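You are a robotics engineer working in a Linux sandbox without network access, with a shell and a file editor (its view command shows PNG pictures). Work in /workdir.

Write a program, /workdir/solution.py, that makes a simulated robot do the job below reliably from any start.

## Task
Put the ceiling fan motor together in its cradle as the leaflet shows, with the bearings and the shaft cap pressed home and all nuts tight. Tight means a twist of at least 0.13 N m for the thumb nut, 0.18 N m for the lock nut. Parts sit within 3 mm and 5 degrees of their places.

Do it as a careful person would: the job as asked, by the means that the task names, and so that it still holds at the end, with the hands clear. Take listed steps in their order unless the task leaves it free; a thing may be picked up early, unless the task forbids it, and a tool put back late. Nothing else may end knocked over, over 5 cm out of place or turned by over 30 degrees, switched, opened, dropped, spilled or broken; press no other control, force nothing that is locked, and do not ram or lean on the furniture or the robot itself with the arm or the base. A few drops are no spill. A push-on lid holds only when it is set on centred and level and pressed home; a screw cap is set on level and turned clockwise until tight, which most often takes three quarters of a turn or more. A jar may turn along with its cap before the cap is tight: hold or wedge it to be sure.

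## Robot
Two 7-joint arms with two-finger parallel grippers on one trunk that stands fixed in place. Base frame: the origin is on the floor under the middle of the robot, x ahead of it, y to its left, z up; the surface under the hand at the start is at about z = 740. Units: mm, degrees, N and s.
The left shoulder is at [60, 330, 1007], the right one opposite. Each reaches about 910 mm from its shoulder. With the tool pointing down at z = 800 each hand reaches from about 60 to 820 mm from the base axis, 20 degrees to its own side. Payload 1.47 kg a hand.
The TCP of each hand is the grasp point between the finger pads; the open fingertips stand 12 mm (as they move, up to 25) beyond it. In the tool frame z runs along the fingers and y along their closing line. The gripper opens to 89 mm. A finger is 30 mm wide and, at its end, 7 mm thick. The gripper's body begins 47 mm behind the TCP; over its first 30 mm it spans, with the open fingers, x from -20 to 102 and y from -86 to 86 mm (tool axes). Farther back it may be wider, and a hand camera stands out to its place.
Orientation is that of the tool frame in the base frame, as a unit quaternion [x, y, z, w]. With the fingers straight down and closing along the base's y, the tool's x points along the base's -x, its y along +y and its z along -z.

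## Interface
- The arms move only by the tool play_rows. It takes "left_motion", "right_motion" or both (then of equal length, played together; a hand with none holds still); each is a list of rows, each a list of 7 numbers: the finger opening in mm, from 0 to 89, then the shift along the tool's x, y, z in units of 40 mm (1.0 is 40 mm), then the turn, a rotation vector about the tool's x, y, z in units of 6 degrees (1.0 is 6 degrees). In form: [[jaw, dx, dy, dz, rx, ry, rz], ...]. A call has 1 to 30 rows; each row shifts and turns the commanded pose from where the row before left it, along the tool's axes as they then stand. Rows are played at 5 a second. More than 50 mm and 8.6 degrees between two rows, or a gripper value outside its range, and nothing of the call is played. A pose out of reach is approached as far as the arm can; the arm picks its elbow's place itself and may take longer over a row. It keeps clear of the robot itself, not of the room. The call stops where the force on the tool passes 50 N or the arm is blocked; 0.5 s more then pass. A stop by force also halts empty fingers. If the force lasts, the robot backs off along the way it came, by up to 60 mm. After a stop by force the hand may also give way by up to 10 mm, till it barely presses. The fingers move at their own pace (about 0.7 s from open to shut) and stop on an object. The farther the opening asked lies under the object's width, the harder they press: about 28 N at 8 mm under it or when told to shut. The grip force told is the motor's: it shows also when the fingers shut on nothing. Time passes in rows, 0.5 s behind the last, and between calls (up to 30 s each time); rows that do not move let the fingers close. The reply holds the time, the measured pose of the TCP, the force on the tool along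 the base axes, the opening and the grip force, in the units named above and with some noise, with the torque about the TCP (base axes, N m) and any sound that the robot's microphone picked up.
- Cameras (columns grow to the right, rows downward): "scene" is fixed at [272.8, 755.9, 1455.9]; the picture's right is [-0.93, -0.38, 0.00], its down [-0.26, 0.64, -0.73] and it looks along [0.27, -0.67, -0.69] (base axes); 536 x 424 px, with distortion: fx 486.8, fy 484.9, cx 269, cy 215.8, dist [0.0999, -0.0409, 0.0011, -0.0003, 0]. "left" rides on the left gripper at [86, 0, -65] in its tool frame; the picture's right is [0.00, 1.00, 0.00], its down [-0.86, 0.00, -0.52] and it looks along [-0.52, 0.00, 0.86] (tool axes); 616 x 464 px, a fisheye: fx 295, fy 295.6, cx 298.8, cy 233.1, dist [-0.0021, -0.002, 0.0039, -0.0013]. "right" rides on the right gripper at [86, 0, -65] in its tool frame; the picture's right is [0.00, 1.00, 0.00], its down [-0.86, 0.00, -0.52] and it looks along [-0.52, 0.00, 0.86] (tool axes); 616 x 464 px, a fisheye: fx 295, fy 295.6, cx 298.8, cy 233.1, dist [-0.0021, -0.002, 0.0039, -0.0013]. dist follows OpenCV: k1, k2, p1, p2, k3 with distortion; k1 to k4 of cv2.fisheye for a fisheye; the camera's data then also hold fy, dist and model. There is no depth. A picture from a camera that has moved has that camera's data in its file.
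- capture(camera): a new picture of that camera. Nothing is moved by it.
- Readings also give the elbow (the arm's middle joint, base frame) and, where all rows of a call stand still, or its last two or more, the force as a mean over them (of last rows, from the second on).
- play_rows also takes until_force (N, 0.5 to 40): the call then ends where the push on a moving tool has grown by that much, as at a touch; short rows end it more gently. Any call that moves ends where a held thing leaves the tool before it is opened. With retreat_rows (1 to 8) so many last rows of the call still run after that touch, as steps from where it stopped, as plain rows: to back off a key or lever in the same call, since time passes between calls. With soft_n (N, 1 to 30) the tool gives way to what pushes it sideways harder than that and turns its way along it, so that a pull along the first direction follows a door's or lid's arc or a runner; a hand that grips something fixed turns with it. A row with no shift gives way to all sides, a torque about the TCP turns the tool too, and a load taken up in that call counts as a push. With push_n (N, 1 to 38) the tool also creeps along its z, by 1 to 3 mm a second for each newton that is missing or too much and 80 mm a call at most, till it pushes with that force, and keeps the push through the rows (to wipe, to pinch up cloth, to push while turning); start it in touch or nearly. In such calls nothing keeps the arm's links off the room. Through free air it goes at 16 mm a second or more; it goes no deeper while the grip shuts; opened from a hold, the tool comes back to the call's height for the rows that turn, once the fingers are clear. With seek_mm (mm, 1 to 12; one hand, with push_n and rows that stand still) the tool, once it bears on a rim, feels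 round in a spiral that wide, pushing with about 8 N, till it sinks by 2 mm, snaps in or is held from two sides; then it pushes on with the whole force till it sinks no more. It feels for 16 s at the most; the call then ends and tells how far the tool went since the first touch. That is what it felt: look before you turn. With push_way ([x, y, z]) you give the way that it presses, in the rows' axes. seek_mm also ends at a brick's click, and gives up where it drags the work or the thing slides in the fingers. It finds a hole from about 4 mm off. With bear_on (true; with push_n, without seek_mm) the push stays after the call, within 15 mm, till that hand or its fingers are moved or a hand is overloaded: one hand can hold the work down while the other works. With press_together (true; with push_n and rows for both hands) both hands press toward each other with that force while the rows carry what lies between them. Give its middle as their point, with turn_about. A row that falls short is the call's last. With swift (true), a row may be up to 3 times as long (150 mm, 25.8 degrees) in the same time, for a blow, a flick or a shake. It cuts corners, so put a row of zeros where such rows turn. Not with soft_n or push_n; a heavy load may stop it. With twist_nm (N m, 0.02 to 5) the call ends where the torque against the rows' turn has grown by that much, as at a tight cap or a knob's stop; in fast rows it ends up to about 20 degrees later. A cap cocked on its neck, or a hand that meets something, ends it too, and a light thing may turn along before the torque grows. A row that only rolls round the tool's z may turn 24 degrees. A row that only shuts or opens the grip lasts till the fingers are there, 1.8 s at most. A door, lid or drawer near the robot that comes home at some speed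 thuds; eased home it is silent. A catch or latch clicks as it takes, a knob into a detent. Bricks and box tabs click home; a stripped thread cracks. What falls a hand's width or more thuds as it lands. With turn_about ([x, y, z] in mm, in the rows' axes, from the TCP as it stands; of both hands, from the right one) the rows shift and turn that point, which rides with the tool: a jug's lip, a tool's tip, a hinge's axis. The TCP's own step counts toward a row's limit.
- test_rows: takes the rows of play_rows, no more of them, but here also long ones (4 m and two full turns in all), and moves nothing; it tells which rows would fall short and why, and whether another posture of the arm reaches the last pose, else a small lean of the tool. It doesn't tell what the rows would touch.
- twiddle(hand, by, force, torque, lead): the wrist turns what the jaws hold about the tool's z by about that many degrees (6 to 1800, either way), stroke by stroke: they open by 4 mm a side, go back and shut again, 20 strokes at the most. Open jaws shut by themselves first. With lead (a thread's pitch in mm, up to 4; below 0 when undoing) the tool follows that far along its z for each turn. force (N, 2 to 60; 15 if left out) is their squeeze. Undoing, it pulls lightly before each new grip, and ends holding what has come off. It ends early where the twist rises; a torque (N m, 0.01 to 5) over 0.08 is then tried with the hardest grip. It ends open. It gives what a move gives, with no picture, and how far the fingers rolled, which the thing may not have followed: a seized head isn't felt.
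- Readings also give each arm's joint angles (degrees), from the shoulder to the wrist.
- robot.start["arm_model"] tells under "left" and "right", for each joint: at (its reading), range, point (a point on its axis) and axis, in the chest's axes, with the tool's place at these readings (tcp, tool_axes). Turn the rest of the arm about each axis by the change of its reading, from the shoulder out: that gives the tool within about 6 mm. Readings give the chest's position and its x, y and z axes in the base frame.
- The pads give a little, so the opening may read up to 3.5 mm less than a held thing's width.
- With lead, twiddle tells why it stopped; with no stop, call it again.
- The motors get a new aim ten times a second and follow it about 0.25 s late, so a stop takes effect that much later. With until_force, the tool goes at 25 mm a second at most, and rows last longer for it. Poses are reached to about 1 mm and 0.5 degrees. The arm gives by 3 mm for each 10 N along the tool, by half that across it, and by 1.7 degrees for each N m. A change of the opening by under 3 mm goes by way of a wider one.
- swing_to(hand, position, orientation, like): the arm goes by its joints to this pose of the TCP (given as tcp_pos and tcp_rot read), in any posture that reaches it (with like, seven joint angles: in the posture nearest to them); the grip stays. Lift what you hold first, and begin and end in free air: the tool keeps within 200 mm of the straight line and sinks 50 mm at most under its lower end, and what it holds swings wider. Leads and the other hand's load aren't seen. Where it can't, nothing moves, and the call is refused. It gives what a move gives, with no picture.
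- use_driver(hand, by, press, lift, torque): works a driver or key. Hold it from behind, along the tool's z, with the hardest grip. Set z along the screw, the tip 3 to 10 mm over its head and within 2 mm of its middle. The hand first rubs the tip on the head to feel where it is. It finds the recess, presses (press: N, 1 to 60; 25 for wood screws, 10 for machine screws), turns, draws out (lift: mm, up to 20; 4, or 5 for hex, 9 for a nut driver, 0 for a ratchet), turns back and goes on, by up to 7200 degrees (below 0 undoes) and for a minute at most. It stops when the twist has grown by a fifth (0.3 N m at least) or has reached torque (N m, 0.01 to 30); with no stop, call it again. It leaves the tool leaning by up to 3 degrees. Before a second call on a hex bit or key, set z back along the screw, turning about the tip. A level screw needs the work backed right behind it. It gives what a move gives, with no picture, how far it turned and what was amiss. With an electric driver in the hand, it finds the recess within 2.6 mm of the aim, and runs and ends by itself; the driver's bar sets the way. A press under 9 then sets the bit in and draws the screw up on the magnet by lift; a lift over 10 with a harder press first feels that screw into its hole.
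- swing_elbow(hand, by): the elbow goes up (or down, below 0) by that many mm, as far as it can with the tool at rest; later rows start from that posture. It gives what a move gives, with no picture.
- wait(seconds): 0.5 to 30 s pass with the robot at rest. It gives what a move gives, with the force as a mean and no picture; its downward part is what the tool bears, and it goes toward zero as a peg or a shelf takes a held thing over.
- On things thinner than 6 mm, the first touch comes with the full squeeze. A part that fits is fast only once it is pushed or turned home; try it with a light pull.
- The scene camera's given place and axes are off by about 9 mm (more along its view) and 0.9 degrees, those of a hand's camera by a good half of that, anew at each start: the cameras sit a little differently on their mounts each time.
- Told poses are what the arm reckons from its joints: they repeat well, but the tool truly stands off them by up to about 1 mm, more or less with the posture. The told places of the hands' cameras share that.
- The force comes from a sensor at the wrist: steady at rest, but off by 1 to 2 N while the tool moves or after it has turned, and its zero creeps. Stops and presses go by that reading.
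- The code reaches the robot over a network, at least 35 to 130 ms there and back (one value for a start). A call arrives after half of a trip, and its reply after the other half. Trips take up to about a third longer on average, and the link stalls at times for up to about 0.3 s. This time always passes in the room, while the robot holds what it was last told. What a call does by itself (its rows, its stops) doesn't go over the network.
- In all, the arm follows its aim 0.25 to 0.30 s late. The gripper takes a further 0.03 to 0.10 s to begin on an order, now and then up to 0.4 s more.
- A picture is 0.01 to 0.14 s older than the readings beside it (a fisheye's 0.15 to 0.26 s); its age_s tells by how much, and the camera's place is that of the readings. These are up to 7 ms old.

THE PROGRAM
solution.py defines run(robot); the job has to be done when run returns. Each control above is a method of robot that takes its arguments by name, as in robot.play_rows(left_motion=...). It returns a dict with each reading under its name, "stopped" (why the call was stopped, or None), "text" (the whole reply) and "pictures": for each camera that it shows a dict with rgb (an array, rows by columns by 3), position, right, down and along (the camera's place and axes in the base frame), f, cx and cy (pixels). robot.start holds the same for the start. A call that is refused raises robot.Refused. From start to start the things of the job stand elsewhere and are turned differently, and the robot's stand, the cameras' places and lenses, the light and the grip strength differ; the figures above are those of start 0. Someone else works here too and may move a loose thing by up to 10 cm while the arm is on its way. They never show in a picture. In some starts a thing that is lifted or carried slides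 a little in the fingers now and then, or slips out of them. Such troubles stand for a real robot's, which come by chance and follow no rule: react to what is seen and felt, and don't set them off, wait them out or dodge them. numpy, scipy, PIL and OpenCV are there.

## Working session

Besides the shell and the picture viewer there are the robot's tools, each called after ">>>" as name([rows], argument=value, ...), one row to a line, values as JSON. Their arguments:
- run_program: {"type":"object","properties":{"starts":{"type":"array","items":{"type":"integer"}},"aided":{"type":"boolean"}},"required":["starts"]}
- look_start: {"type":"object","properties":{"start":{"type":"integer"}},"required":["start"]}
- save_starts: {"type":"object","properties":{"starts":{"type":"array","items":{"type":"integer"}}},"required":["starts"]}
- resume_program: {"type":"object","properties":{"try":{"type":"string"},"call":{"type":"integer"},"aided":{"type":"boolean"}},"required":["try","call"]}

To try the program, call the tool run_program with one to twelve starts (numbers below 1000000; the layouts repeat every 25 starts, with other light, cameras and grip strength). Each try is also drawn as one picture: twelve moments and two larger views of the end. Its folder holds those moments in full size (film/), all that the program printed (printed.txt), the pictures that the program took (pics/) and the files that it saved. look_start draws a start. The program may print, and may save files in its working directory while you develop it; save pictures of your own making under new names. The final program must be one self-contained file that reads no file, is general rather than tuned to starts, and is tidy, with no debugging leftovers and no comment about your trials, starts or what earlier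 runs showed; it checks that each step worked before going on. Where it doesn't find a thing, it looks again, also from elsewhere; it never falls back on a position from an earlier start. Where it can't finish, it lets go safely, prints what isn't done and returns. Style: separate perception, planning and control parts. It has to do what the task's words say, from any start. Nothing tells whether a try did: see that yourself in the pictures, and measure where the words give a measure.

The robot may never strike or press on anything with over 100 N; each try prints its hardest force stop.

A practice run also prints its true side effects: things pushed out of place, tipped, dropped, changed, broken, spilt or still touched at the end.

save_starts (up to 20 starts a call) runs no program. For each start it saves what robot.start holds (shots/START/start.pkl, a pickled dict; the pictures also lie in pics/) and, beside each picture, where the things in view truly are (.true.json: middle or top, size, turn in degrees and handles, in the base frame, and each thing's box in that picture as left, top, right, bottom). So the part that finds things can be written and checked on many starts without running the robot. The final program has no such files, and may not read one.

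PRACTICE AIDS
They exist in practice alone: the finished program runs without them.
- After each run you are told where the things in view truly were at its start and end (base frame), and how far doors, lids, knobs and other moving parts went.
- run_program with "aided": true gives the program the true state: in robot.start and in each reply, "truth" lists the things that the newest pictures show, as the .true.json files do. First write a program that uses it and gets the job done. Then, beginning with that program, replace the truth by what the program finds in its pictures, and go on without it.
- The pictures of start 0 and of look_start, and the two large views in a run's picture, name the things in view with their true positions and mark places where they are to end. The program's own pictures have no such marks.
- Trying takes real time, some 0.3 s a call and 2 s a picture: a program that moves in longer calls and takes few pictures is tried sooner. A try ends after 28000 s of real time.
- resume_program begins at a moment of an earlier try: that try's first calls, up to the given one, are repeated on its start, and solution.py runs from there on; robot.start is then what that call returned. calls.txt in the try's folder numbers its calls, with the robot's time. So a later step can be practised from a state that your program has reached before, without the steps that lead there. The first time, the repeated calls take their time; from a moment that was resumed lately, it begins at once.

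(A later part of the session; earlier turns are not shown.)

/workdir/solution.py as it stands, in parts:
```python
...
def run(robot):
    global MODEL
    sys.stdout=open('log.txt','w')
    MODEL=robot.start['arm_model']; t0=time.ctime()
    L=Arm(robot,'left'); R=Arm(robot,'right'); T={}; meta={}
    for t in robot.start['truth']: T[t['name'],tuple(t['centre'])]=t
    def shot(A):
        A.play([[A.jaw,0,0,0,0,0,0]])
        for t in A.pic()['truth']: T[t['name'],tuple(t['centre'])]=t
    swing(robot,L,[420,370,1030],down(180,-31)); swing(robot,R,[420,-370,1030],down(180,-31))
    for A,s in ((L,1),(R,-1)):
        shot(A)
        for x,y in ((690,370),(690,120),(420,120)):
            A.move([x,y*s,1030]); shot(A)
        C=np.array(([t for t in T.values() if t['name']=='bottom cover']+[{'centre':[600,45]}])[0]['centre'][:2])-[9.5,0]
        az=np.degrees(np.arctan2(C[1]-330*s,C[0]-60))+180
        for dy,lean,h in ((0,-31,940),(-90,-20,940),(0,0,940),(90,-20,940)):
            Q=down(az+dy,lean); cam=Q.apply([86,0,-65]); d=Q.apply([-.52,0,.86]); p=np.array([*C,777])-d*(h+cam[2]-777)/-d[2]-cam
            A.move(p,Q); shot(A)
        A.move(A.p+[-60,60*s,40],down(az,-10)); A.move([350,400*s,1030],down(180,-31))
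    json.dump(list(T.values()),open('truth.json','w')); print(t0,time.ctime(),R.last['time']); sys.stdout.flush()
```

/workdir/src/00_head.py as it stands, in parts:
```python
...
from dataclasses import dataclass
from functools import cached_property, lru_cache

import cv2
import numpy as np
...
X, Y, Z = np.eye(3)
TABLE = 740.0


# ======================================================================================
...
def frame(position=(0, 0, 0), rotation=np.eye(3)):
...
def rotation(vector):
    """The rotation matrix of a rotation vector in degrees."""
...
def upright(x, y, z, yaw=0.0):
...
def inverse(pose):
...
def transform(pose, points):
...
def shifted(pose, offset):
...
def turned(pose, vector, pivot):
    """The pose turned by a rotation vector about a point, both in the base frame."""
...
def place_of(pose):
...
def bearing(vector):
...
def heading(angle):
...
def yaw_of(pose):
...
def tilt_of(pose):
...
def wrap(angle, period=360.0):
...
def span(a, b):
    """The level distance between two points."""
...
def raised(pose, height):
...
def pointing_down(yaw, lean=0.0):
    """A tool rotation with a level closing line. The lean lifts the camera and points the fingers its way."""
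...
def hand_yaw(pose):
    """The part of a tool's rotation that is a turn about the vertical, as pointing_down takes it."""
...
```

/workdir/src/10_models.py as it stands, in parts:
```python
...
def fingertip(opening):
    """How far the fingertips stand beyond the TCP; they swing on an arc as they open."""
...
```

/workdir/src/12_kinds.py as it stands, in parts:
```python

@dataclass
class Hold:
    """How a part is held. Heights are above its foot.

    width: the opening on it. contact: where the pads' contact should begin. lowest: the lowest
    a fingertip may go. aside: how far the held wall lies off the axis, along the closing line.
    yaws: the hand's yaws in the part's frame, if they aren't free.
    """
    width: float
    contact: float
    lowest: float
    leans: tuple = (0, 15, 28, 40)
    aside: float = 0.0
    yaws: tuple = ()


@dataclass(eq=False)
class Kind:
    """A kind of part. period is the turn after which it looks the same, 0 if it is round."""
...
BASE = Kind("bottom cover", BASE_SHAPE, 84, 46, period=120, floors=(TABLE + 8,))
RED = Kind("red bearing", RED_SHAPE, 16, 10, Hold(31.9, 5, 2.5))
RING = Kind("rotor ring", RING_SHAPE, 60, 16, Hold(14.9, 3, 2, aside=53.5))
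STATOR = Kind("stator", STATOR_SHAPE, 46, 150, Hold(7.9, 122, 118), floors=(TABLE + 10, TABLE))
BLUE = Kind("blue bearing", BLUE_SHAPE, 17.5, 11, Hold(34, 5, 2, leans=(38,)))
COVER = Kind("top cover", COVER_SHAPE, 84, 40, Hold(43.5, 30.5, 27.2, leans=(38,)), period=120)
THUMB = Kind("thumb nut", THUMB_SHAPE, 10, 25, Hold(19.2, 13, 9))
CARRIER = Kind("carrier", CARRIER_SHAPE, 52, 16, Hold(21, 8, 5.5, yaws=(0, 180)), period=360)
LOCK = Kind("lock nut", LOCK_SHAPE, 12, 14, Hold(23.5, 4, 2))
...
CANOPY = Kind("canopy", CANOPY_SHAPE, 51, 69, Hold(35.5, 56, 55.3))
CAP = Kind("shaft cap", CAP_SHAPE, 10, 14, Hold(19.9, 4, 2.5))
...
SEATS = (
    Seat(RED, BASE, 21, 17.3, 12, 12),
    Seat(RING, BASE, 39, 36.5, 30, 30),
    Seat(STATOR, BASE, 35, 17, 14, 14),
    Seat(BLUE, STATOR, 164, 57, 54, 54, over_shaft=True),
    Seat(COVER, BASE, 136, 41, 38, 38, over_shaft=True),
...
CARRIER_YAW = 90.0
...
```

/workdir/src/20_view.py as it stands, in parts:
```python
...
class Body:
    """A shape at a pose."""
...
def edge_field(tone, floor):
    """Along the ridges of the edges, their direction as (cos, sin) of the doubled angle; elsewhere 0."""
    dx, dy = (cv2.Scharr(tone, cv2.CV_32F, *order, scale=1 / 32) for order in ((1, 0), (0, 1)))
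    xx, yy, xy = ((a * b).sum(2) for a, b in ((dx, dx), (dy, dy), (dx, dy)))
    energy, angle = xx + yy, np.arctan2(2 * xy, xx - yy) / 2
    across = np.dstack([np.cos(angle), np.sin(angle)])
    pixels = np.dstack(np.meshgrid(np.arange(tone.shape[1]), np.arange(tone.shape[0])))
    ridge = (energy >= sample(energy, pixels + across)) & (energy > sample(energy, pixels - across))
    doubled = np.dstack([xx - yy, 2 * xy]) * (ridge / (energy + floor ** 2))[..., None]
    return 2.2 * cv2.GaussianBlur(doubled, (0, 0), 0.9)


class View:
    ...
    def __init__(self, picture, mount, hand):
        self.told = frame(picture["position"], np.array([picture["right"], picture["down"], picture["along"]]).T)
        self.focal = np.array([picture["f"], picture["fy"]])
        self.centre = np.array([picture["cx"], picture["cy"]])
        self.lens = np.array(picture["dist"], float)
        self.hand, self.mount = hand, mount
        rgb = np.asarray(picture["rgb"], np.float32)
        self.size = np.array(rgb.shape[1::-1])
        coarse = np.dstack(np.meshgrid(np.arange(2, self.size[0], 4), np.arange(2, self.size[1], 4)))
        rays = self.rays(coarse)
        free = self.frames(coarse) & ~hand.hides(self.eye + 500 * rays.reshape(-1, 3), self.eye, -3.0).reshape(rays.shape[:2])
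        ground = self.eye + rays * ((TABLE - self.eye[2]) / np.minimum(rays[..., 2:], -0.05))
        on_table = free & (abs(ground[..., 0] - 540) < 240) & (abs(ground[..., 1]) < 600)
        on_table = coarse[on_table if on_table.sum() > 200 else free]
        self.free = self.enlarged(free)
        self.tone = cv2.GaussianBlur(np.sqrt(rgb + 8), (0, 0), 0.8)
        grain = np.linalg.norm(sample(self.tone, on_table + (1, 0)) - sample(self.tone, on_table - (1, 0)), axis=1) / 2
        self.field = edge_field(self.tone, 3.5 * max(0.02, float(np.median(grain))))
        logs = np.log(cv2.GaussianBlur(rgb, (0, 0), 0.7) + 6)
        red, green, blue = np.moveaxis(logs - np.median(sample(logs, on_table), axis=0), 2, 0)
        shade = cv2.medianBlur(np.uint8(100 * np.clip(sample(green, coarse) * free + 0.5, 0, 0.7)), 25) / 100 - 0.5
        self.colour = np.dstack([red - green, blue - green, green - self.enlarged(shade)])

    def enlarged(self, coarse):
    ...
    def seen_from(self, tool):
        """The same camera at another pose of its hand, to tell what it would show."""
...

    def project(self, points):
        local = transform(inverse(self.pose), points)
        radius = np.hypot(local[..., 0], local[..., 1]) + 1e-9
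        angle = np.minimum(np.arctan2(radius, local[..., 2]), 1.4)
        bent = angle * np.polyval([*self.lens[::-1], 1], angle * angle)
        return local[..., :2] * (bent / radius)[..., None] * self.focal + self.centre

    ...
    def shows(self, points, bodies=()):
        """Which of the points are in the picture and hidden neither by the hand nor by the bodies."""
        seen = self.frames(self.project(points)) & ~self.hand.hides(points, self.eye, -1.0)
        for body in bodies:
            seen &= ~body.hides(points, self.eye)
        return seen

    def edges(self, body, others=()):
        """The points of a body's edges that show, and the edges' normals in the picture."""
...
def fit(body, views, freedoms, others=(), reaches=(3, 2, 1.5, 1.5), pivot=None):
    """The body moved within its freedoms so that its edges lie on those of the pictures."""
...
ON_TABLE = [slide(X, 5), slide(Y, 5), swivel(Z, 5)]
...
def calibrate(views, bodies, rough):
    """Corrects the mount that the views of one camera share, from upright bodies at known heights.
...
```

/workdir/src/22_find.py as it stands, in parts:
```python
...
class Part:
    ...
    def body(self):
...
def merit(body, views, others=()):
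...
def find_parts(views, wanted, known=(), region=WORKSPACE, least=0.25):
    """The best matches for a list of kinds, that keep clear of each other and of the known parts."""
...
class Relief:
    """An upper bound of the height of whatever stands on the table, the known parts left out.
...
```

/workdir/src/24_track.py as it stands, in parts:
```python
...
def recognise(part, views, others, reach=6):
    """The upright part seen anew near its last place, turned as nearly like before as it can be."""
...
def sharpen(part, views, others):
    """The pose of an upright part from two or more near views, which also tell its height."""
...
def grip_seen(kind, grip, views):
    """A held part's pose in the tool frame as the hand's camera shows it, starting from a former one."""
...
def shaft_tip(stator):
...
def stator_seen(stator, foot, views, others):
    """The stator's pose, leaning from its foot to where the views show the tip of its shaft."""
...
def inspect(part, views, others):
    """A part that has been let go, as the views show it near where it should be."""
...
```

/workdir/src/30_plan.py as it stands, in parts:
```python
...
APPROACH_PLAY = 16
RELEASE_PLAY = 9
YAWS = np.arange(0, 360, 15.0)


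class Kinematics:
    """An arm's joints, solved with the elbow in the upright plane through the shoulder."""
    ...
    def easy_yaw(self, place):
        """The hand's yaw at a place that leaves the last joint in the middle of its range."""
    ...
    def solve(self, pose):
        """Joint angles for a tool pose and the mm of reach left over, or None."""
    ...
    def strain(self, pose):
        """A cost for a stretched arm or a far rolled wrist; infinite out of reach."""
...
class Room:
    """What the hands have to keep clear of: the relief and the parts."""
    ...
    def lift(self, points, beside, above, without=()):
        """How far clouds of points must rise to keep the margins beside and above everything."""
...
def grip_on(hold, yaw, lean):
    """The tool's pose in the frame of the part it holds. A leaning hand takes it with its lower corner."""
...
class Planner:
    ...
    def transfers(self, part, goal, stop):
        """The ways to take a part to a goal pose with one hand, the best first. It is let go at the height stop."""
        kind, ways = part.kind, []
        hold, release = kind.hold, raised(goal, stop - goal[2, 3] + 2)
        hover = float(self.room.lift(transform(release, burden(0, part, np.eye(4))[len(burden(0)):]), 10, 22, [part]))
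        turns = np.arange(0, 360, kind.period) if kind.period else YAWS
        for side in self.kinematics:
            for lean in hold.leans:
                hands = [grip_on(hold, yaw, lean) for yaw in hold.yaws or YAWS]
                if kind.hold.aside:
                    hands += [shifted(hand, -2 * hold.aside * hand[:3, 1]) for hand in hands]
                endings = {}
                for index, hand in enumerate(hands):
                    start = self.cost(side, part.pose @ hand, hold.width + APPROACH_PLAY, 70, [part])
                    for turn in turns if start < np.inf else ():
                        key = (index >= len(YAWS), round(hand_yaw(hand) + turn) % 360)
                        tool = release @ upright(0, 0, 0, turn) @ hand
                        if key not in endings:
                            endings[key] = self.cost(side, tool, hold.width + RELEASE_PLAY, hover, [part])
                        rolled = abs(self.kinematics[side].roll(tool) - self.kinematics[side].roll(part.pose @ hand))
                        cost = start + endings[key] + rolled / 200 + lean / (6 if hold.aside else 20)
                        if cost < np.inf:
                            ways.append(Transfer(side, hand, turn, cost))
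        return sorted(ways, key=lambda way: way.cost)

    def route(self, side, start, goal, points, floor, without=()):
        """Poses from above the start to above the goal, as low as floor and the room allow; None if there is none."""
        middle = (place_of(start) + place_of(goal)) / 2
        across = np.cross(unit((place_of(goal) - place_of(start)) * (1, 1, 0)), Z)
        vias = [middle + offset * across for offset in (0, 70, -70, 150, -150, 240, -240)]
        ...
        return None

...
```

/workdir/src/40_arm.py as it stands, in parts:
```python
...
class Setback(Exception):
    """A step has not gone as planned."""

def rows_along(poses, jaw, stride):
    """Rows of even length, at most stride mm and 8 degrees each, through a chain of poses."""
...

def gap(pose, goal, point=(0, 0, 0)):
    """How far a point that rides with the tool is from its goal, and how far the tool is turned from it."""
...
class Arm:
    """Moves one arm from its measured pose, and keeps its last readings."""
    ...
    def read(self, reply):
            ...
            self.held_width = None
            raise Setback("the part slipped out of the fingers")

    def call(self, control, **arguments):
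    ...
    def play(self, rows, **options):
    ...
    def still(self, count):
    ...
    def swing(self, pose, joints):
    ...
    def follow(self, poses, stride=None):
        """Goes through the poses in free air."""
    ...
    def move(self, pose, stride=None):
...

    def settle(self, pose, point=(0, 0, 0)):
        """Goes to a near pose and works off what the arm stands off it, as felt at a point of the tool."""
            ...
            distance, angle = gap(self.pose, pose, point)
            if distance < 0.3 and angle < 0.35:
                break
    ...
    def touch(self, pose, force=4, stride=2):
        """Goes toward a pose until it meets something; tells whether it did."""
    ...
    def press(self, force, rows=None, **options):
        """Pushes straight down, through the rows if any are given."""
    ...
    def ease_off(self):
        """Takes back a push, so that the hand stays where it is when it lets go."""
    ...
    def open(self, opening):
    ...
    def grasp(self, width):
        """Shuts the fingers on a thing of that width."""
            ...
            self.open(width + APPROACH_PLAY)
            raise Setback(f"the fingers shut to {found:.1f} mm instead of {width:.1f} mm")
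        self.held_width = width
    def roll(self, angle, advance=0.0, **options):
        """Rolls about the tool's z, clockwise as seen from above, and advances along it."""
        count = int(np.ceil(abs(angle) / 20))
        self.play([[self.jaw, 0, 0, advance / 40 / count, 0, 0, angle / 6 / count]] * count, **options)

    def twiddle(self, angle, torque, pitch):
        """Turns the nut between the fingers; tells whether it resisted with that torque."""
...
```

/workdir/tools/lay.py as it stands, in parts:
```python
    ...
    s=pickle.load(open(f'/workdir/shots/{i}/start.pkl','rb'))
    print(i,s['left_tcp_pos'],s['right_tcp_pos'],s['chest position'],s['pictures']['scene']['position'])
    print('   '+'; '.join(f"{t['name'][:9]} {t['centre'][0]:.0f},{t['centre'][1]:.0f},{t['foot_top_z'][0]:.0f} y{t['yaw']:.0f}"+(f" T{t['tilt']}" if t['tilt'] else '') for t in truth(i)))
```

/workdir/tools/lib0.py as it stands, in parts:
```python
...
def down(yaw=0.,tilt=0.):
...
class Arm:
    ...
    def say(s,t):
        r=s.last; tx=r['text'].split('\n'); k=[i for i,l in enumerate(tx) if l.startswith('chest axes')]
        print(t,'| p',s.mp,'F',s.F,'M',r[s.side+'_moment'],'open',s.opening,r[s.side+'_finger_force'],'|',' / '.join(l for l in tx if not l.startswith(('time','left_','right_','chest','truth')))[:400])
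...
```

```bash
cd /workdir; python3 - <<'E'
s=open('src/12_kinds.py').read()
s=s.replace('''@dataclass(eq=False)
class Seat''','''@dataclass
class Thread:
    """How a nut is tightened: the twist to reach in N m, and the fingertips' height above its foot at home."""
    pitch: float
    torque: float
    tips: float


THREADS = {THUMB: Thread(0.8, 0.18, 18), LOCK: Thread(1.5, 0.24, 4)}

# How the nearly shut fingertips stand on the parts that are pressed home.
PRESSES = {RED: Hold(10, 10, 10, leans=(0,)), BLUE: Hold(20, 11, 11, leans=(38,)), CAP: Hold(4, 14, 14, leans=(0,))}


@dataclass(eq=False)
class Seat''')
open('src/12_kinds.py','w').write(s)

s=open('src/30_plan.py').read()
s=s.replace('''RELEASE_PLAY = 9
''','''RELEASE_PLAY = 9
LOOK_RISE = 60
''')
s=s.replace('''hold.width + APPROACH_PLAY, 70, [part])''','''hold.width + APPROACH_PLAY, LOOK_RISE + 8, [part])''')
s=s.replace('''    def route(self, side, start''','''    def stances(self, pose, hold, without):
        """The (cost, side, tool pose) in which a hand can work on a part that stays in place, the best first."""
        tools = [pose @ grip_on(hold, yaw, lean) for yaw in YAWS for lean in hold.leans]
        found = [(self.cost(side, tool, hold.width, LOOK_RISE, without), side, tool)
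                 for side in self.kinematics for tool in tools]
        return sorted((stance for stance in found if stance[0] < np.inf), key=lambda stance: stance[0])

    def stroke(self, side, tool, outward=None):
        """The longest clockwise roll that a hand has room for at a tool's place: its first pose and its angle.

        If a bearing is given, the camera keeps to that side.
        """
        arm, place = self.kinematics[side], place_of(tool)
        yaws = arm.easy_yaw(place) + np.arange(-150, 151, 10)
        if outward is not None:
            yaws = yaws[abs(wrap(yaws + 180 - outward)) <= 70]
        yaws = [yaw for yaw in yaws if arm.strain(frame(place + LOOK_RISE * Z, pointing_down(yaw))) < np.inf]
        run = max(np.split(yaws, np.flatnonzero(np.diff(yaws) > 11) + 1), key=len)[-23:]
        return (frame(place, pointing_down(run[-1])), run[-1] - run[0]) if len(run) else (tool, 0)

    def brakes(self, carrier):
        """The (cost, side, bearing, tool pose) in which shut fingers can bear on the carrier's rim, the best first."""
        found = []
        for side, sign in SIDES.items():
            for angle in sign * np.array([113, 103, 123, 93, 133]):
                along = -heading(angle) * np.sin(np.radians(60)) - Z * np.cos(np.radians(60))
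                across = sign * np.cross(heading(angle), Z)
                closing = np.cross(along, across)
                tips = carrier.place + 45 * heading(angle) + 3 * Z + 7 * closing * np.sign(closing[2])
                tool = frame(tips - fingertip(0) * along, np.array([across, closing, along]).T)
                cost = self.cost(side, tool, 0, LOOK_RISE, [carrier]) + abs(abs(angle) - 113) / 50
                found.append((cost, side, angle, tool))
        return sorted((brake for brake in found if brake[0] < np.inf), key=lambda brake: brake[0])

    def clear_of_all(self, tool, points):
        """The tool's pose raised until the points can move sideways over what is near."""
        return raised(tool, float(self.room.lift(transform(tool, points), 14, 15)))

    def lookouts(self, side, hover, points, worth):
        """Two poses level with a hovering one, to its left and right, that are worth most as viewpoints."""
        yaw, best = hand_yaw(hover), []
        for sign in (1, -1):
            choices = [(0, hover)]
            for ahead, aside in product((0, 35, 70), (30, 55, 85, 115)):
                offset = ahead * heading(yaw) + sign * aside * heading(yaw + 90)
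                clouds = transform(hover, points) + np.linspace(0.2, 1, 5)[:, None, None] * offset
                tool = shifted(hover, offset)
                if self.room.lift(clouds, 10, 10).max() == 0 and self.kinematics[side].strain(tool) < np.inf:
                    choices.append((worth(tool) / (1 + np.linalg.norm(offset) / 150), tool))
            best.append(max(choices, key=lambda choice: choice[0])[1])
        return best

    def route(self, side, start''')
s+='''

def seat_pose(seat, reference, height):
    """A part's pose at a height over its seat, from the pose of the part it is placed by."""
    up = reference[:3, 2]
    place = transform(reference, (*seat.at, 0)) + up / up[2] * (TABLE + height - reference[2, 3])
    return upright(*place, CARRIER_YAW if seat.kind is CARRIER else yaw_of(reference))


def way_down(seat, goal, mouth):
    """A part's poses on its way down: past the mouth of its seat or the shaft's tip, and a little beyond its goal."""
    corners = [(mouth, seat.entry + 6), (mouth, seat.entry - 8), (place_of(goal), seat.rest + 18)]
    corners = corners[:3 if seat.entry - seat.rest > 28 else 1] + [(corners[-1][0], seat.rest - 4)]
    places = [np.array([*at[:2], goal[2, 3] + height - seat.rest]) for at, height in corners]
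    legs = [np.linspace(a, b, 2 + int((a[2] - b[2]) / 40))[1:] for a, b in zip(places, places[1:])]
    return [frame(place, goal[:3, :3]) for place in np.vstack([places[0], *legs])]
'''
open('src/30_plan.py','w').write(s)
s=open('src/00_head.py').read()
s=s.replace("lru_cache\n","lru_cache\nfrom itertools import product\n",1).replace("TABLE = 740.0\n",'TABLE = 740.0\nSIDES = {"left": 1, "right": -1}\n')
open('src/00_head.py','w').write(s)
E
cat > src/50_cell.py <<'E'


# ======================================================================================
# Control: both arms at the table
# ======================================================================================

SURVEYS = (
    [(420, 370, 180), (690, 370, 180), (690, 120, 180), (420, 120, 180)],
    [(400, 250, 120), (560, 460, 130), (660, 250, 230), (580, 40, 220)],
)


def other_side(side):
    return "right" if side == "left" else "left"


def high_pose(side, x, y, yaw):
    """A pose well above everything, with the camera looking straight down. y and yaw are those of the left hand."""
    return frame((x, SIDES[side] * y, 1030), pointing_down(SIDES[side] * yaw, 31))


@dataclass
class Load:
    """A part in a hand: its pose in the tool frame, how that first looked, and where it was taken from."""
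    part: Part
    grip: np.ndarray
    first_look: np.ndarray
    source: np.ndarray


class Cell:
    """Knows what stands where, and takes the hands about among it."""

    def __init__(self, robot):
        start = robot.start
        chest = frame(start["chest position"], np.array(start["chest axes"]).T)
        self.kinematics = {side: Kinematics(start["arm_model"][side], chest) for side in SIDES}
        self.arms = {side: Arm(robot, side) for side in SIDES}
        self.loose, self.built, self.relief = [], [], None
        self.loads, self.cameras, self.parked = dict.fromkeys(SIDES), {}, set()

    @property
    def planner(self):
        return Planner(self.kinematics, Room(self.relief, self.loose + self.built))

    def bodies(self, *without):
        return [part.body for part in self.built if part not in without]

    def assembled(self, kind):
        return next(part for part in self.built if part.kind is kind)

    def burden(self, arm):
        load = self.loads[arm.side]
        return burden(arm.jaw) if load is None else burden(arm.opening, load.part, load.grip)

    def look(self, arm):
        self.cameras[arm.side] = arm.look()
        return self.cameras[arm.side]

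    def swing_home(self, arm):
        """Brings an arm that is well above everything into its usual posture beside the work."""
        home = high_pose(arm.side, 330, 450, 180)
        arm.swing(home, self.kinematics[arm.side].solve(home)[0])
        self.parked.add(arm.side)

    def park(self, arm):
        if arm.side not in self.parked:
            self.travel(arm, high_pose(arm.side, 330, 450, 180))
            self.parked.add(arm.side)

    def engage(self, side):
        """The arm of that side, once the other one is out of its way."""
        self.park(self.arms[other_side(side)])
        return self.arms[side]

    def rise(self, arm):
        """Goes straight up until the hand is clear of what is near."""
        arm.move(self.planner.clear_of_all(arm.pose, self.burden(arm)), 15)

    def travel(self, arm, goal):
        """Goes up, across and down to a pose. A load is carried low, an empty hand high."""
        floors = (TABLE + 20,) if self.loads[arm.side] else (TABLE + 150, TABLE + 90, TABLE + 50)
        routes = (self.planner.route(arm.side, arm.pose, goal, self.burden(arm), floor) for floor in floors)
        route = next(filter(None, routes), None)
        if route is None:
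            raise Setback(f"the {arm.side} hand has no clear way")
        self.parked.discard(arm.side)
        for poses in (route[:1], route[1:], [goal]):
            if len(poses) > 1 or gap(arm.pose, poses[0])[0] > 3:
                arm.follow(poses)

    def tour(self, side, poses):
        """Views from poses that are well above everything."""
        arm, views = self.engage(side), []
        self.park(arm)
        arm.jaw, home = 89, arm.pose
        self.parked.discard(side)
        for pose in poses:
            arm.move(pose)
            views.append(self.look(arm))
        arm.follow([raised(arm.pose, home[2, 3] - arm.pose[2, 3]), home])
        self.parked.add(side)
        return views

    def overview(self, survey):
        return {side: self.tour(side, [high_pose(side, *stop) for stop in survey]) for side in SIDES}

    def circle(self, side, centre):
        """Views of a point from several sides."""
        camera, poses = self.cameras[side], []
        for turn, lean in ((0, 31), (-90, 20), (0, 0), (90, 20)):
            tool = frame(rotation=pointing_down(self.kinematics[side].easy_yaw(centre) + turn, lean))
            aimed = tool @ inverse(camera.hand.pose) @ camera.told
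            hit = place_of(aimed) + aimed[:3, 2] * (centre[2] - (TABLE + 200) - aimed[2, 3]) / aimed[2, 2]
            poses.append(shifted(tool, centre - hit))
        return self.tour(side, poses)

    def get_acquainted(self):
        """Finds the cradle, corrects the cameras' mounts on it, and finds the parts."""
        for arm in self.arms.values():
            self.swing_home(arm)
        for survey in SURVEYS:
            views = self.overview(survey)
            bases = [base for side in SIDES for base in find_parts(views[side], [BASE], least=0.18)]
            if bases:
                break
        else:
            raise Setback("the bottom cover is not to be seen")
        base = max(bases, key=lambda part: part.merit)
        for side in SIDES:
            circle = self.circle(side, base.place + 29 * Z)
            base.pose = calibrate(circle, [base.body], rough=True)[0].pose
            views[side] += circle
        everything = views["left"] + views["right"]
        marks = find_parts(everything, [RED, RING, BLUE, COVER, CARRIER, CANOPY], [base])
        for side in SIDES:
            base.pose = calibrate(views[side], [part.body for part in [base, *marks]], rough=False)[0].pose
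        self.built = [base]
        self.take_stock(everything)

    def take_stock(self, views):
        wanted = [seat.kind for seat in SEATS[len(self.built) - 1:]]
        self.loose = find_parts(views, wanted, self.built)
        self.relief = Relief(views, self.loose + self.built)

    def search(self, kind):
        """Looks the table over anew, from further places if the kind of part doesn't turn up."""
        views = []
        for survey in SURVEYS:
            views += sum(self.overview(survey).values(), [])
            self.take_stock(views)
            if any(part.kind is kind for part in self.loose):
                break

    def sight(self, arm, hover, targets, others):
        """Two views of bodies in the assembly, from either side of a hovering pose, at which the hand ends."""
        load, camera = self.loads[arm.side], self.cameras[arm.side]

        def worth(tool):
            view = camera.seen_from(tool)
            held = [Body(load.part.kind.shape, tool @ load.grip)] if load else []
            hiding = [[body for body in others + held if body.shape is not target.shape] for target in targets]
            return np.prod([len(view.edges(*pair)[0]) + 1 for pair in zip(targets, hiding)])

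        views = []
        for lookout in self.planner.lookouts(arm.side, hover, self.burden(arm), worth):
            arm.follow([hover, lookout])
            views.append(self.look(arm))
        arm.move(hover)
        return views

    def pick(self, arm, part, hand):
        """Takes a part with the tool at the pose hand in its frame."""
        kind, others = part.kind, self.bodies()
        arm.open(kind.hold.width + APPROACH_PLAY)
        self.travel(arm, raised(part.pose @ hand, LOOK_RISE))
        views = [self.look(arm)]
        seen = recognise(part, views, others)
        if seen.merit < 0.22:
            raise Missing(f"the {kind.name} is not where it was")
        part.pose = seen.pose
        arm.move(raised(part.pose @ hand, 25), 15)
        arm.settle(raised(part.pose @ hand, 25))
        if arm.touch(raised(part.pose @ hand, 3), 5, 4):
            raise Missing(f"the hand met something at the {kind.name}")
        views.append(self.look(arm))
        if merit(part.body, views[1:], others) < 0.12 and recognise(part, views[1:], others, 3).merit < 0.2:
            raise Missing(f"the {kind.name} is not between the fingers")
        part.pose = sharpen(part, views, others)
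        arm.settle(part.pose @ hand)
        arm.grasp(kind.hold.width)
        view = self.look(arm)
        part.pose = fit(part.body, [view], ON_TABLE, others).pose
        grip = inverse(arm.pose) @ part.pose
        self.loose.remove(part)
        self.loads[arm.side] = Load(part, grip, grip_seen(kind, grip, [view]), part.pose)
        arm.move(raised(arm.pose, 20), 7)

    def regard_load(self, arm, views):
        """Takes note of how the load has moved in the fingers since it was last seen."""
        load = self.loads[arm.side]
        now = grip_seen(load.part.kind, load.first_look, views)
        load.grip, load.first_look = now @ inverse(load.first_look) @ load.grip, now

    def release(self, arm):
        """Lets go of the load and rises clear of it. Returns the part, at the pose where it was let go."""
        load = self.loads[arm.side]
        arm.ease_off()
        load.part.pose = arm.pose @ load.grip
        self.loads[arm.side] = None
        arm.open(load.part.kind.hold.width + RELEASE_PLAY)
        return load.part

    def put_back(self, arm):
        """Sets the load down where it was taken from."""
        load = self.loads[arm.side]
        tool = load.source @ inverse(load.grip)
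        self.travel(arm, raised(tool, 22))
        arm.settle(raised(tool, 14), place_of(load.grip))
        arm.touch(raised(tool, -4))
        part = self.release(arm)
        part.pose = load.source
        self.loose.append(part)

    def withdraw(self):
        """After a setback: frees the hands and takes them out of the way."""
        for arm in sorted(self.arms.values(), key=lambda arm: arm.side in self.parked):
            arm.call("wait", seconds=0.5)
            if arm.held_width and self.loads[arm.side]:
                self.put_back(arm)
            elif arm.held_width:
                arm.open(arm.held_width + RELEASE_PLAY)
            self.loads[arm.side] = None
            self.park(arm)
E
python3 - <<'E'
s=open('/workdir/src/40_arm.py').read()
s=s.replace('''def rows_along''','''class Missing(Setback):
    """A part is not where it was thought to be."""


def rows_along''').replace('raise Setback("the part slipped','raise Missing("the part slipped').replace('raise Setback(f"the fingers shut','raise Missing(f"the fingers shut')
open('/workdir/src/40_arm.py','w').write(s)
E
cat > src/60_task.py <<'E'


# ======================================================================================
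# The task
# ======================================================================================

ATTEMPTS = 5


class Assembly:
    """The steps of the leaflet."""

    def __init__(self, cell):
        self.cell = cell

    def step(self, seat):
        """Puts the next part in its seat and makes it fast."""
        part = self.persist(self.install, seat)
        if seat.kind in PRESSES:
            self.persist(self.press_home, seat, part)
        elif seat.kind is THUMB:
            self.persist(self.tighten_thumb_nut, seat, part)
        elif seat.kind is LOCK:
            self.persist(self.tighten_lock_nut, seat, part)

    def persist(self, action, seat, *more):
        for attempt in range(ATTEMPTS):
            try:
                return action(seat, *more, attempt)
            except Setback as setback:
                print(f"{seat.kind.name}: {setback}")
                if attempt == ATTEMPTS - 1:
                    raise
                self.cell.withdraw()
                if isinstance(setback, Missing) and not more:
                    self.cell.search(seat.kind)

    def goal(self, seat, height):
        return seat_pose(seat, self.cell.assembled(seat.on).pose, height)

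    def install(self, seat, attempt):
        cell = self.cell
        choices = [(way, part) for part in cell.loose if part.kind is seat.kind
                   for way in cell.planner.transfers(part, self.goal(seat, seat.rest), TABLE + seat.stop)]
        if not choices:
            raise Missing("no such part is seen within reach")
        way, part = sorted(choices, key=lambda choice: choice[0].cost)[min(2 * attempt, len(choices) - 1)]
        arm = cell.engage(way.side)
        cell.pick(arm, part, way.hand)
        arm.sounds.clear()
        if not any(self.insert(arm, seat, way.turn) for _ in range(3)):
            raise Setback("it does not go into its seat")
        cell.release(arm)
        part.pose = self.goal(seat, seat.rest) @ upright(0, 0, 0, way.turn)
        cell.built.append(part)
        try:
            self.confirm(arm, part)
        except Setback:
            cell.built.remove(part)
            cell.loose.append(part)
            raise
        return part

    def insert(self, arm, seat, turn):
        """Looks at the seat and lowers the load into it; tells whether it got there."""
        cell, spin = self.cell, upright(0, 0, 0, turn)
        load, reference = cell.loads[arm.side], cell.assembled(BASE if seat.on is STATOR else seat.on)
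        hover = cell.planner.clear_of_all(self.goal(seat, seat.entry) @ spin @ inverse(load.grip), cell.burden(arm))
        cell.travel(arm, hover)
        targets = [reference.body] + ([shaft_tip(cell.assembled(STATOR))] if seat.over_shaft else [])
        views = cell.sight(arm, hover, targets, cell.bodies())
        cell.regard_load(arm, views)
        held = [Body(seat.kind.shape, view.hand.pose @ load.grip) for view in views]
        views = [view.masked(body) for view, body in zip(views, held)]
        seen = sharpen(reference, views, cell.bodies(reference))
        level = seen[2, 3] - reference.pose[2, 3]
        reference.pose, mouth = raised(seen, -level), None
        if seat.over_shaft:
            stator = cell.assembled(STATOR)
            foot = place_of(seen) + (stator.place[2] - reference.place[2]) * Z
            stator.pose = raised(stator_seen(stator, foot, views, cell.bodies(stator)), -level)
            mouth = place_of(shaft_tip(stator).pose)
        goal = raised(self.goal(seat, seat.rest), level) @ spin
        poses = way_down(seat, goal, place_of(goal) if mouth is None else mouth)
        return self.lower(arm, seat, poses, TABLE + seat.stop + level)

    def lower(self, arm, seat, poses, stop):
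        """Lowers the load through its poses, feeling for the way where it meets something."""
        grip, offset, seeks = self.cell.loads[arm.side].grip, np.zeros(3), 0
        hand = inverse(grip)

        def foot():
            return place_of(arm.pose @ grip)

        arm.move(raised(poses[0], max(0, foot()[2] - poses[0][2, 3])) @ hand)
        arm.touch(poses[0] @ hand, stride=5)
        arm.settle(poses[0] @ hand, place_of(grip))
        for pose in poses[1:]:
            while foot()[2] > pose[2, 3] + 1 and arm.touch(shifted(pose, offset) @ hand) and foot()[2] > stop:
                stuck, seeks = foot(), seeks + 1
                if seat.kind is COVER and stuck[2] < stop + 17:
                    self.swivel_onto_studs(arm, foot)
                    hand = inverse(pose) @ shifted(arm.pose, place_of(pose) - foot())
                if foot()[2] > stuck[2] - 2:
                    arm.press(7, seek_mm=3)
                arm.ease_off()
                if foot()[2] > max(stuck[2] - 1.5, stop) or seeks > 3:
                    return False
                offset += (foot() - stuck) * (1, 1, 0)
        arm.press(10 if seat.kind in PRESSES else 5)
        return foot()[2] < stop

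    def swivel_onto_studs(self, arm, foot):
        """Turns the cover a little to and fro, with a light push, until its holes take the studs."""
        start = foot()
        for angle in (0.7, -0.7, -0.7, -0.7, 0.7, 0.7, 0.7, 0.7):
            poses = [turned(arm.pose, Z * angle * share, start) for share in np.linspace(0, 1, 5)]
            arm.press(5, [rows_along(pair, arm.jaw, 8)[0] for pair in zip(poses, poses[1:])] + arm.still(2))
            if foot()[2] < start[2] - 2:
                break

    def confirm(self, arm, part):
        """Rises from a part that has been let go, and checks by sight that it lies in its place."""
        cell = self.cell
        cell.rise(arm)
        others = cell.bodies(part)
        seen = inspect(part, cell.sight(arm, arm.pose, [part.body], others), others)
        if seen.merit < 0.2:
            raise Missing("it is not to be seen in its seat")
        if span(seen.place, part.place) > 3 or abs(seen.place[2] - part.place[2]) > 3 or tilt_of(seen.pose) > 5:
            part.pose = upright(*seen.place, yaw_of(seen.pose))
            raise Setback("it does not lie in its seat")
        part.pose = upright(*seen.place[:2], part.place[2], yaw_of(seen.pose))

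    def reach_in(self, arm, tool, opening):
        """Brings a hand down to a pose in the assembly."""
        arm.open(opening)
        self.cell.travel(arm, raised(tool, 30))
        arm.settle(raised(tool, 25))
        if arm.touch(tool, 5, 4):
            raise Setback("the hand met something on its way down")
        arm.settle(tool)

    def press_home(self, seat, part, attempt):
        """Presses a part with the fingertips, unless it was heard to snap home while held."""
        cell, hold = self.cell, PRESSES[seat.kind]
        busy = next((arm for arm in cell.arms.values() if arm.side not in cell.parked), None)
        if busy and busy.sounds[-1:] == ["snap"] and seat.kind is not RED:
            return
        stances = cell.planner.stances(part.pose, hold, [part])
        if not stances:
            raise Setback("no hand can press on it")
        _, side, tool = min(stances, key=lambda stance: stance[0] + sum(gap(cell.arms[stance[1]].pose, stance[2])) / 100)
        arm = cell.engage(side)
        self.reach_in(arm, raised(tool, 9), hold.width)
        arm.touch(raised(tool, -3))
        arm.press(18 + 4 * attempt)
        proud = arm.pose[2, 3] - tool[2, 3]
        arm.ease_off()
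        cell.rise(arm)
        if abs(proud) > 2 and arm.sounds[-1:] != ["snap"]:
            raise Setback("it does not go home")

    def nut_stance(self, seat, nut):
        """The hand's pose for turning a nut, at any yaw."""
        height = TABLE + seat.home + THREADS[seat.kind].tips + fingertip(seat.kind.hold.width)
        return frame((*nut.place[:2], height), pointing_down(0))

    def stroke(self, arm, kind, first, angle):
        """Turns a nut by one stroke and takes the open hand back. Returns how far it turned."""
        arm.settle(first, tolerance=0.6)
        arm.jaw = 0
        arm.roll(angle, THREADS[kind].pitch * angle / 360, twist_nm=0.08)
        gripped, rolled = arm.opening, angle
        if arm.stopped:
            rolled = (np.sign(angle) * (hand_yaw(first) - hand_yaw(arm.pose)) + 20) % 360 - 20
            rolled *= np.sign(angle)
        arm.jaw = kind.hold.width + 8
        arm.roll(-rolled, -THREADS[kind].pitch * rolled / 360)
        if abs(gripped - kind.hold.width) > 2.5:
            raise Setback("the nut is not between the fingers")
        return rolled

    def wrench(self, arm, kind, first, angle, tries):
        """Turns a nut with the hardest grip; tells whether it resisted with its torque twice in a row."""
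        resisted = 0
        for _ in range(tries):
            arm.move(first)
            arm.settle(first, tolerance=0.6)
            resisted = resisted + 1 if arm.twiddle(angle, THREADS[kind].torque, THREADS[kind].pitch) else 0
            if resisted == 2:
                return True
        return False

    def tighten_thumb_nut(self, seat, nut, attempt):
        cell, stance = self.cell, self.nut_stance(seat, nut)
        outward = bearing(nut.place - cell.assembled(BASE).place)
        strokes = {side: cell.planner.stroke(side, stance, outward) for side in SIDES}
        side = max(SIDES, key=lambda side: strokes[side][1] - 25 * (side in cell.parked))
        first, angle = strokes[side]
        arm = cell.engage(side)
        self.reach_in(arm, first, THUMB.hold.width + 10)
        left = 1.3 * 360 * (seat.rest - seat.home) / THREADS[THUMB].pitch
        for _ in range(3):
            while left > 0 and self.stroke(arm, THUMB, first, angle) == angle:
                left -= angle
            if self.wrench(arm, THUMB, first, 50, 3):
                nut.pose = raised(nut.pose, TABLE + seat.home - nut.place[2])
                return self.confirm(arm, nut)
        raise Setback("it does not get tight")

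    def turn_carrier(self, arm, first, angle, wanted, period, tolerance):
        """Spins the stator by the lock nut until the carrier has a yaw. With a short period only clockwise."""
        cell, carrier = self.cell, self.cell.assembled(CARRIER)
        for _ in range(8):
            arm.move(raised(first, 45), 15)
            seen = recognise(carrier, [cell.look(arm)], cell.bodies(carrier), 2)
            carrier.pose = upright(*carrier.place, yaw_of(seen.pose))
            off = wrap(yaw_of(seen.pose) - wanted, period)
            arm.touch(first, 5, 5)
            if abs(off) < tolerance:
                return
            off = off % period if period < 360 else off
            start = first if off > 0 else first @ frame(rotation=rotation(Z * angle))
            arm.roll(wrap(hand_yaw(arm.pose) - hand_yaw(start) + angle / 2 * np.sign(-off)) + angle / 2 * np.sign(off))
            self.stroke(arm, LOCK, start, float(np.clip(off + 2 * np.sign(off), -angle, angle)))
            if off < 0:
                arm.roll(-angle)
        raise Setback("the carrier does not turn into place")

    def tighten_lock_nut(self, seat, nut, attempt):
        """Runs the nut down, then tightens it while the other hand keeps the carrier and the stator from turning."""
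        cell, stance, carrier = self.cell, self.nut_stance(seat, nut), self.cell.assembled(CARRIER)
        brakes = cell.planner.brakes(carrier)
        if not brakes:
            raise Setback("no hand can hold the carrier")
        _, side, facing, rim = brakes[min(attempt, len(brakes) - 1)]
        arm, brake = cell.engage(other_side(side)), cell.arms[side]
        first, angle = cell.planner.stroke(arm.side, stance)
        self.reach_in(arm, first, LOCK.hold.width + 10)
        needed = 360 * (nut.place[2] - TABLE - seat.home) / THREADS[LOCK].pitch + 200
        for _ in range(int(np.ceil(needed / angle))):
            self.stroke(arm, LOCK, first, angle)
        nut.pose = raised(nut.pose, TABLE + seat.home - nut.place[2])
        self.turn_carrier(arm, first, angle, facing + 90, 180, 10)
        beside = frame(place_of(first), pointing_down(facing + 20))
        arm.roll(cell.kinematics[arm.side].roll(first) - cell.kinematics[arm.side].roll(beside))
        brake.open(0)
        outside = shifted(rim, 110 * heading(facing) + 60 * Z)
        cell.travel(brake, outside)
        brake.move(raised(rim, 15), 15)
        brake.settle(raised(rim, 15))
        brake.touch(raised(rim, -5))
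        brake.press(14, bear_on=True)
        tight = self.wrench(arm, LOCK, beside, 40, 10)
        brake.follow([raised(rim, 20), outside], 15)
        cell.park(brake)
        if not tight:
            raise Setback("it does not get tight")
        arm.roll(cell.kinematics[arm.side].roll(arm.pose) - cell.kinematics[arm.side].roll(first))
        self.turn_carrier(arm, first, angle, CARRIER_YAW, 360, 2)
        self.confirm(arm, nut)


def run(robot):
    cell, todo = Cell(robot), list(SEATS)
    try:
        cell.get_acquainted()
        while todo:
            Assembly(cell).step(todo[0])
            todo.pop(0)
    except Setback as setback:
        print(f"Stopped, as {setback}. Not done: {', '.join(seat.kind.name for seat in todo)}.")
    try:
        cell.withdraw()
    except Setback as setback:
        print(f"The hands could not be taken away, as {setback}.")
E
python3 - <<'E'
s=open('/workdir/src/40_arm.py').read()
s=s.replace('def settle(self, pose, point=(0, 0, 0)):','def settle(self, pose, point=(0, 0, 0), tolerance=0.3):').replace('if distance < 0.3 and angle < 0.35:','if distance < tolerance and angle < tolerance:')
s=s.replace('''        count = int(np.ceil(abs(angle) / 20))
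        self.play([[self.jaw, 0, 0, advance / 40 / count, 0, 0, angle / 6 / count]] * count, **options)''','''        count = int(abs(angle) / 20.01) + 1
        self.play(self.still(1) + [[self.jaw, 0, 0, advance / 40 / count, 0, 0, angle / 6 / count]] * count, **options)''')
open('/workdir/src/40_arm.py','w').write(s)
s=open('/workdir/src/20_view.py').read()
s=s.replace('''    def project(self, points):''','''    def masked(self, load):
        """The same view, in which a held body hides what is behind it."""
        other = copy(self)
        other.loads = [load]
        return other

    def project(self, points):''').replace("self.hand, self.mount = hand, mount","self.hand, self.mount, self.loads = hand, mount, []").replace("        for body in bodies:\n            seen &=","        for body in [*bodies, *self.loads]:\n            seen &=")
s=s.replace("green - self.enlarged(shade)])","green - self.enlarged(shade)]).astype(np.float32)").replace("return 2.2 * cv2.GaussianBlur(doubled, (0, 0), 0.9)","return 2.2 * cv2.GaussianBlur(np.float32(doubled), (0, 0), 0.9)")
open('/workdir/src/20_view.py','w').write(s)
E
```

```text
(no output)
```

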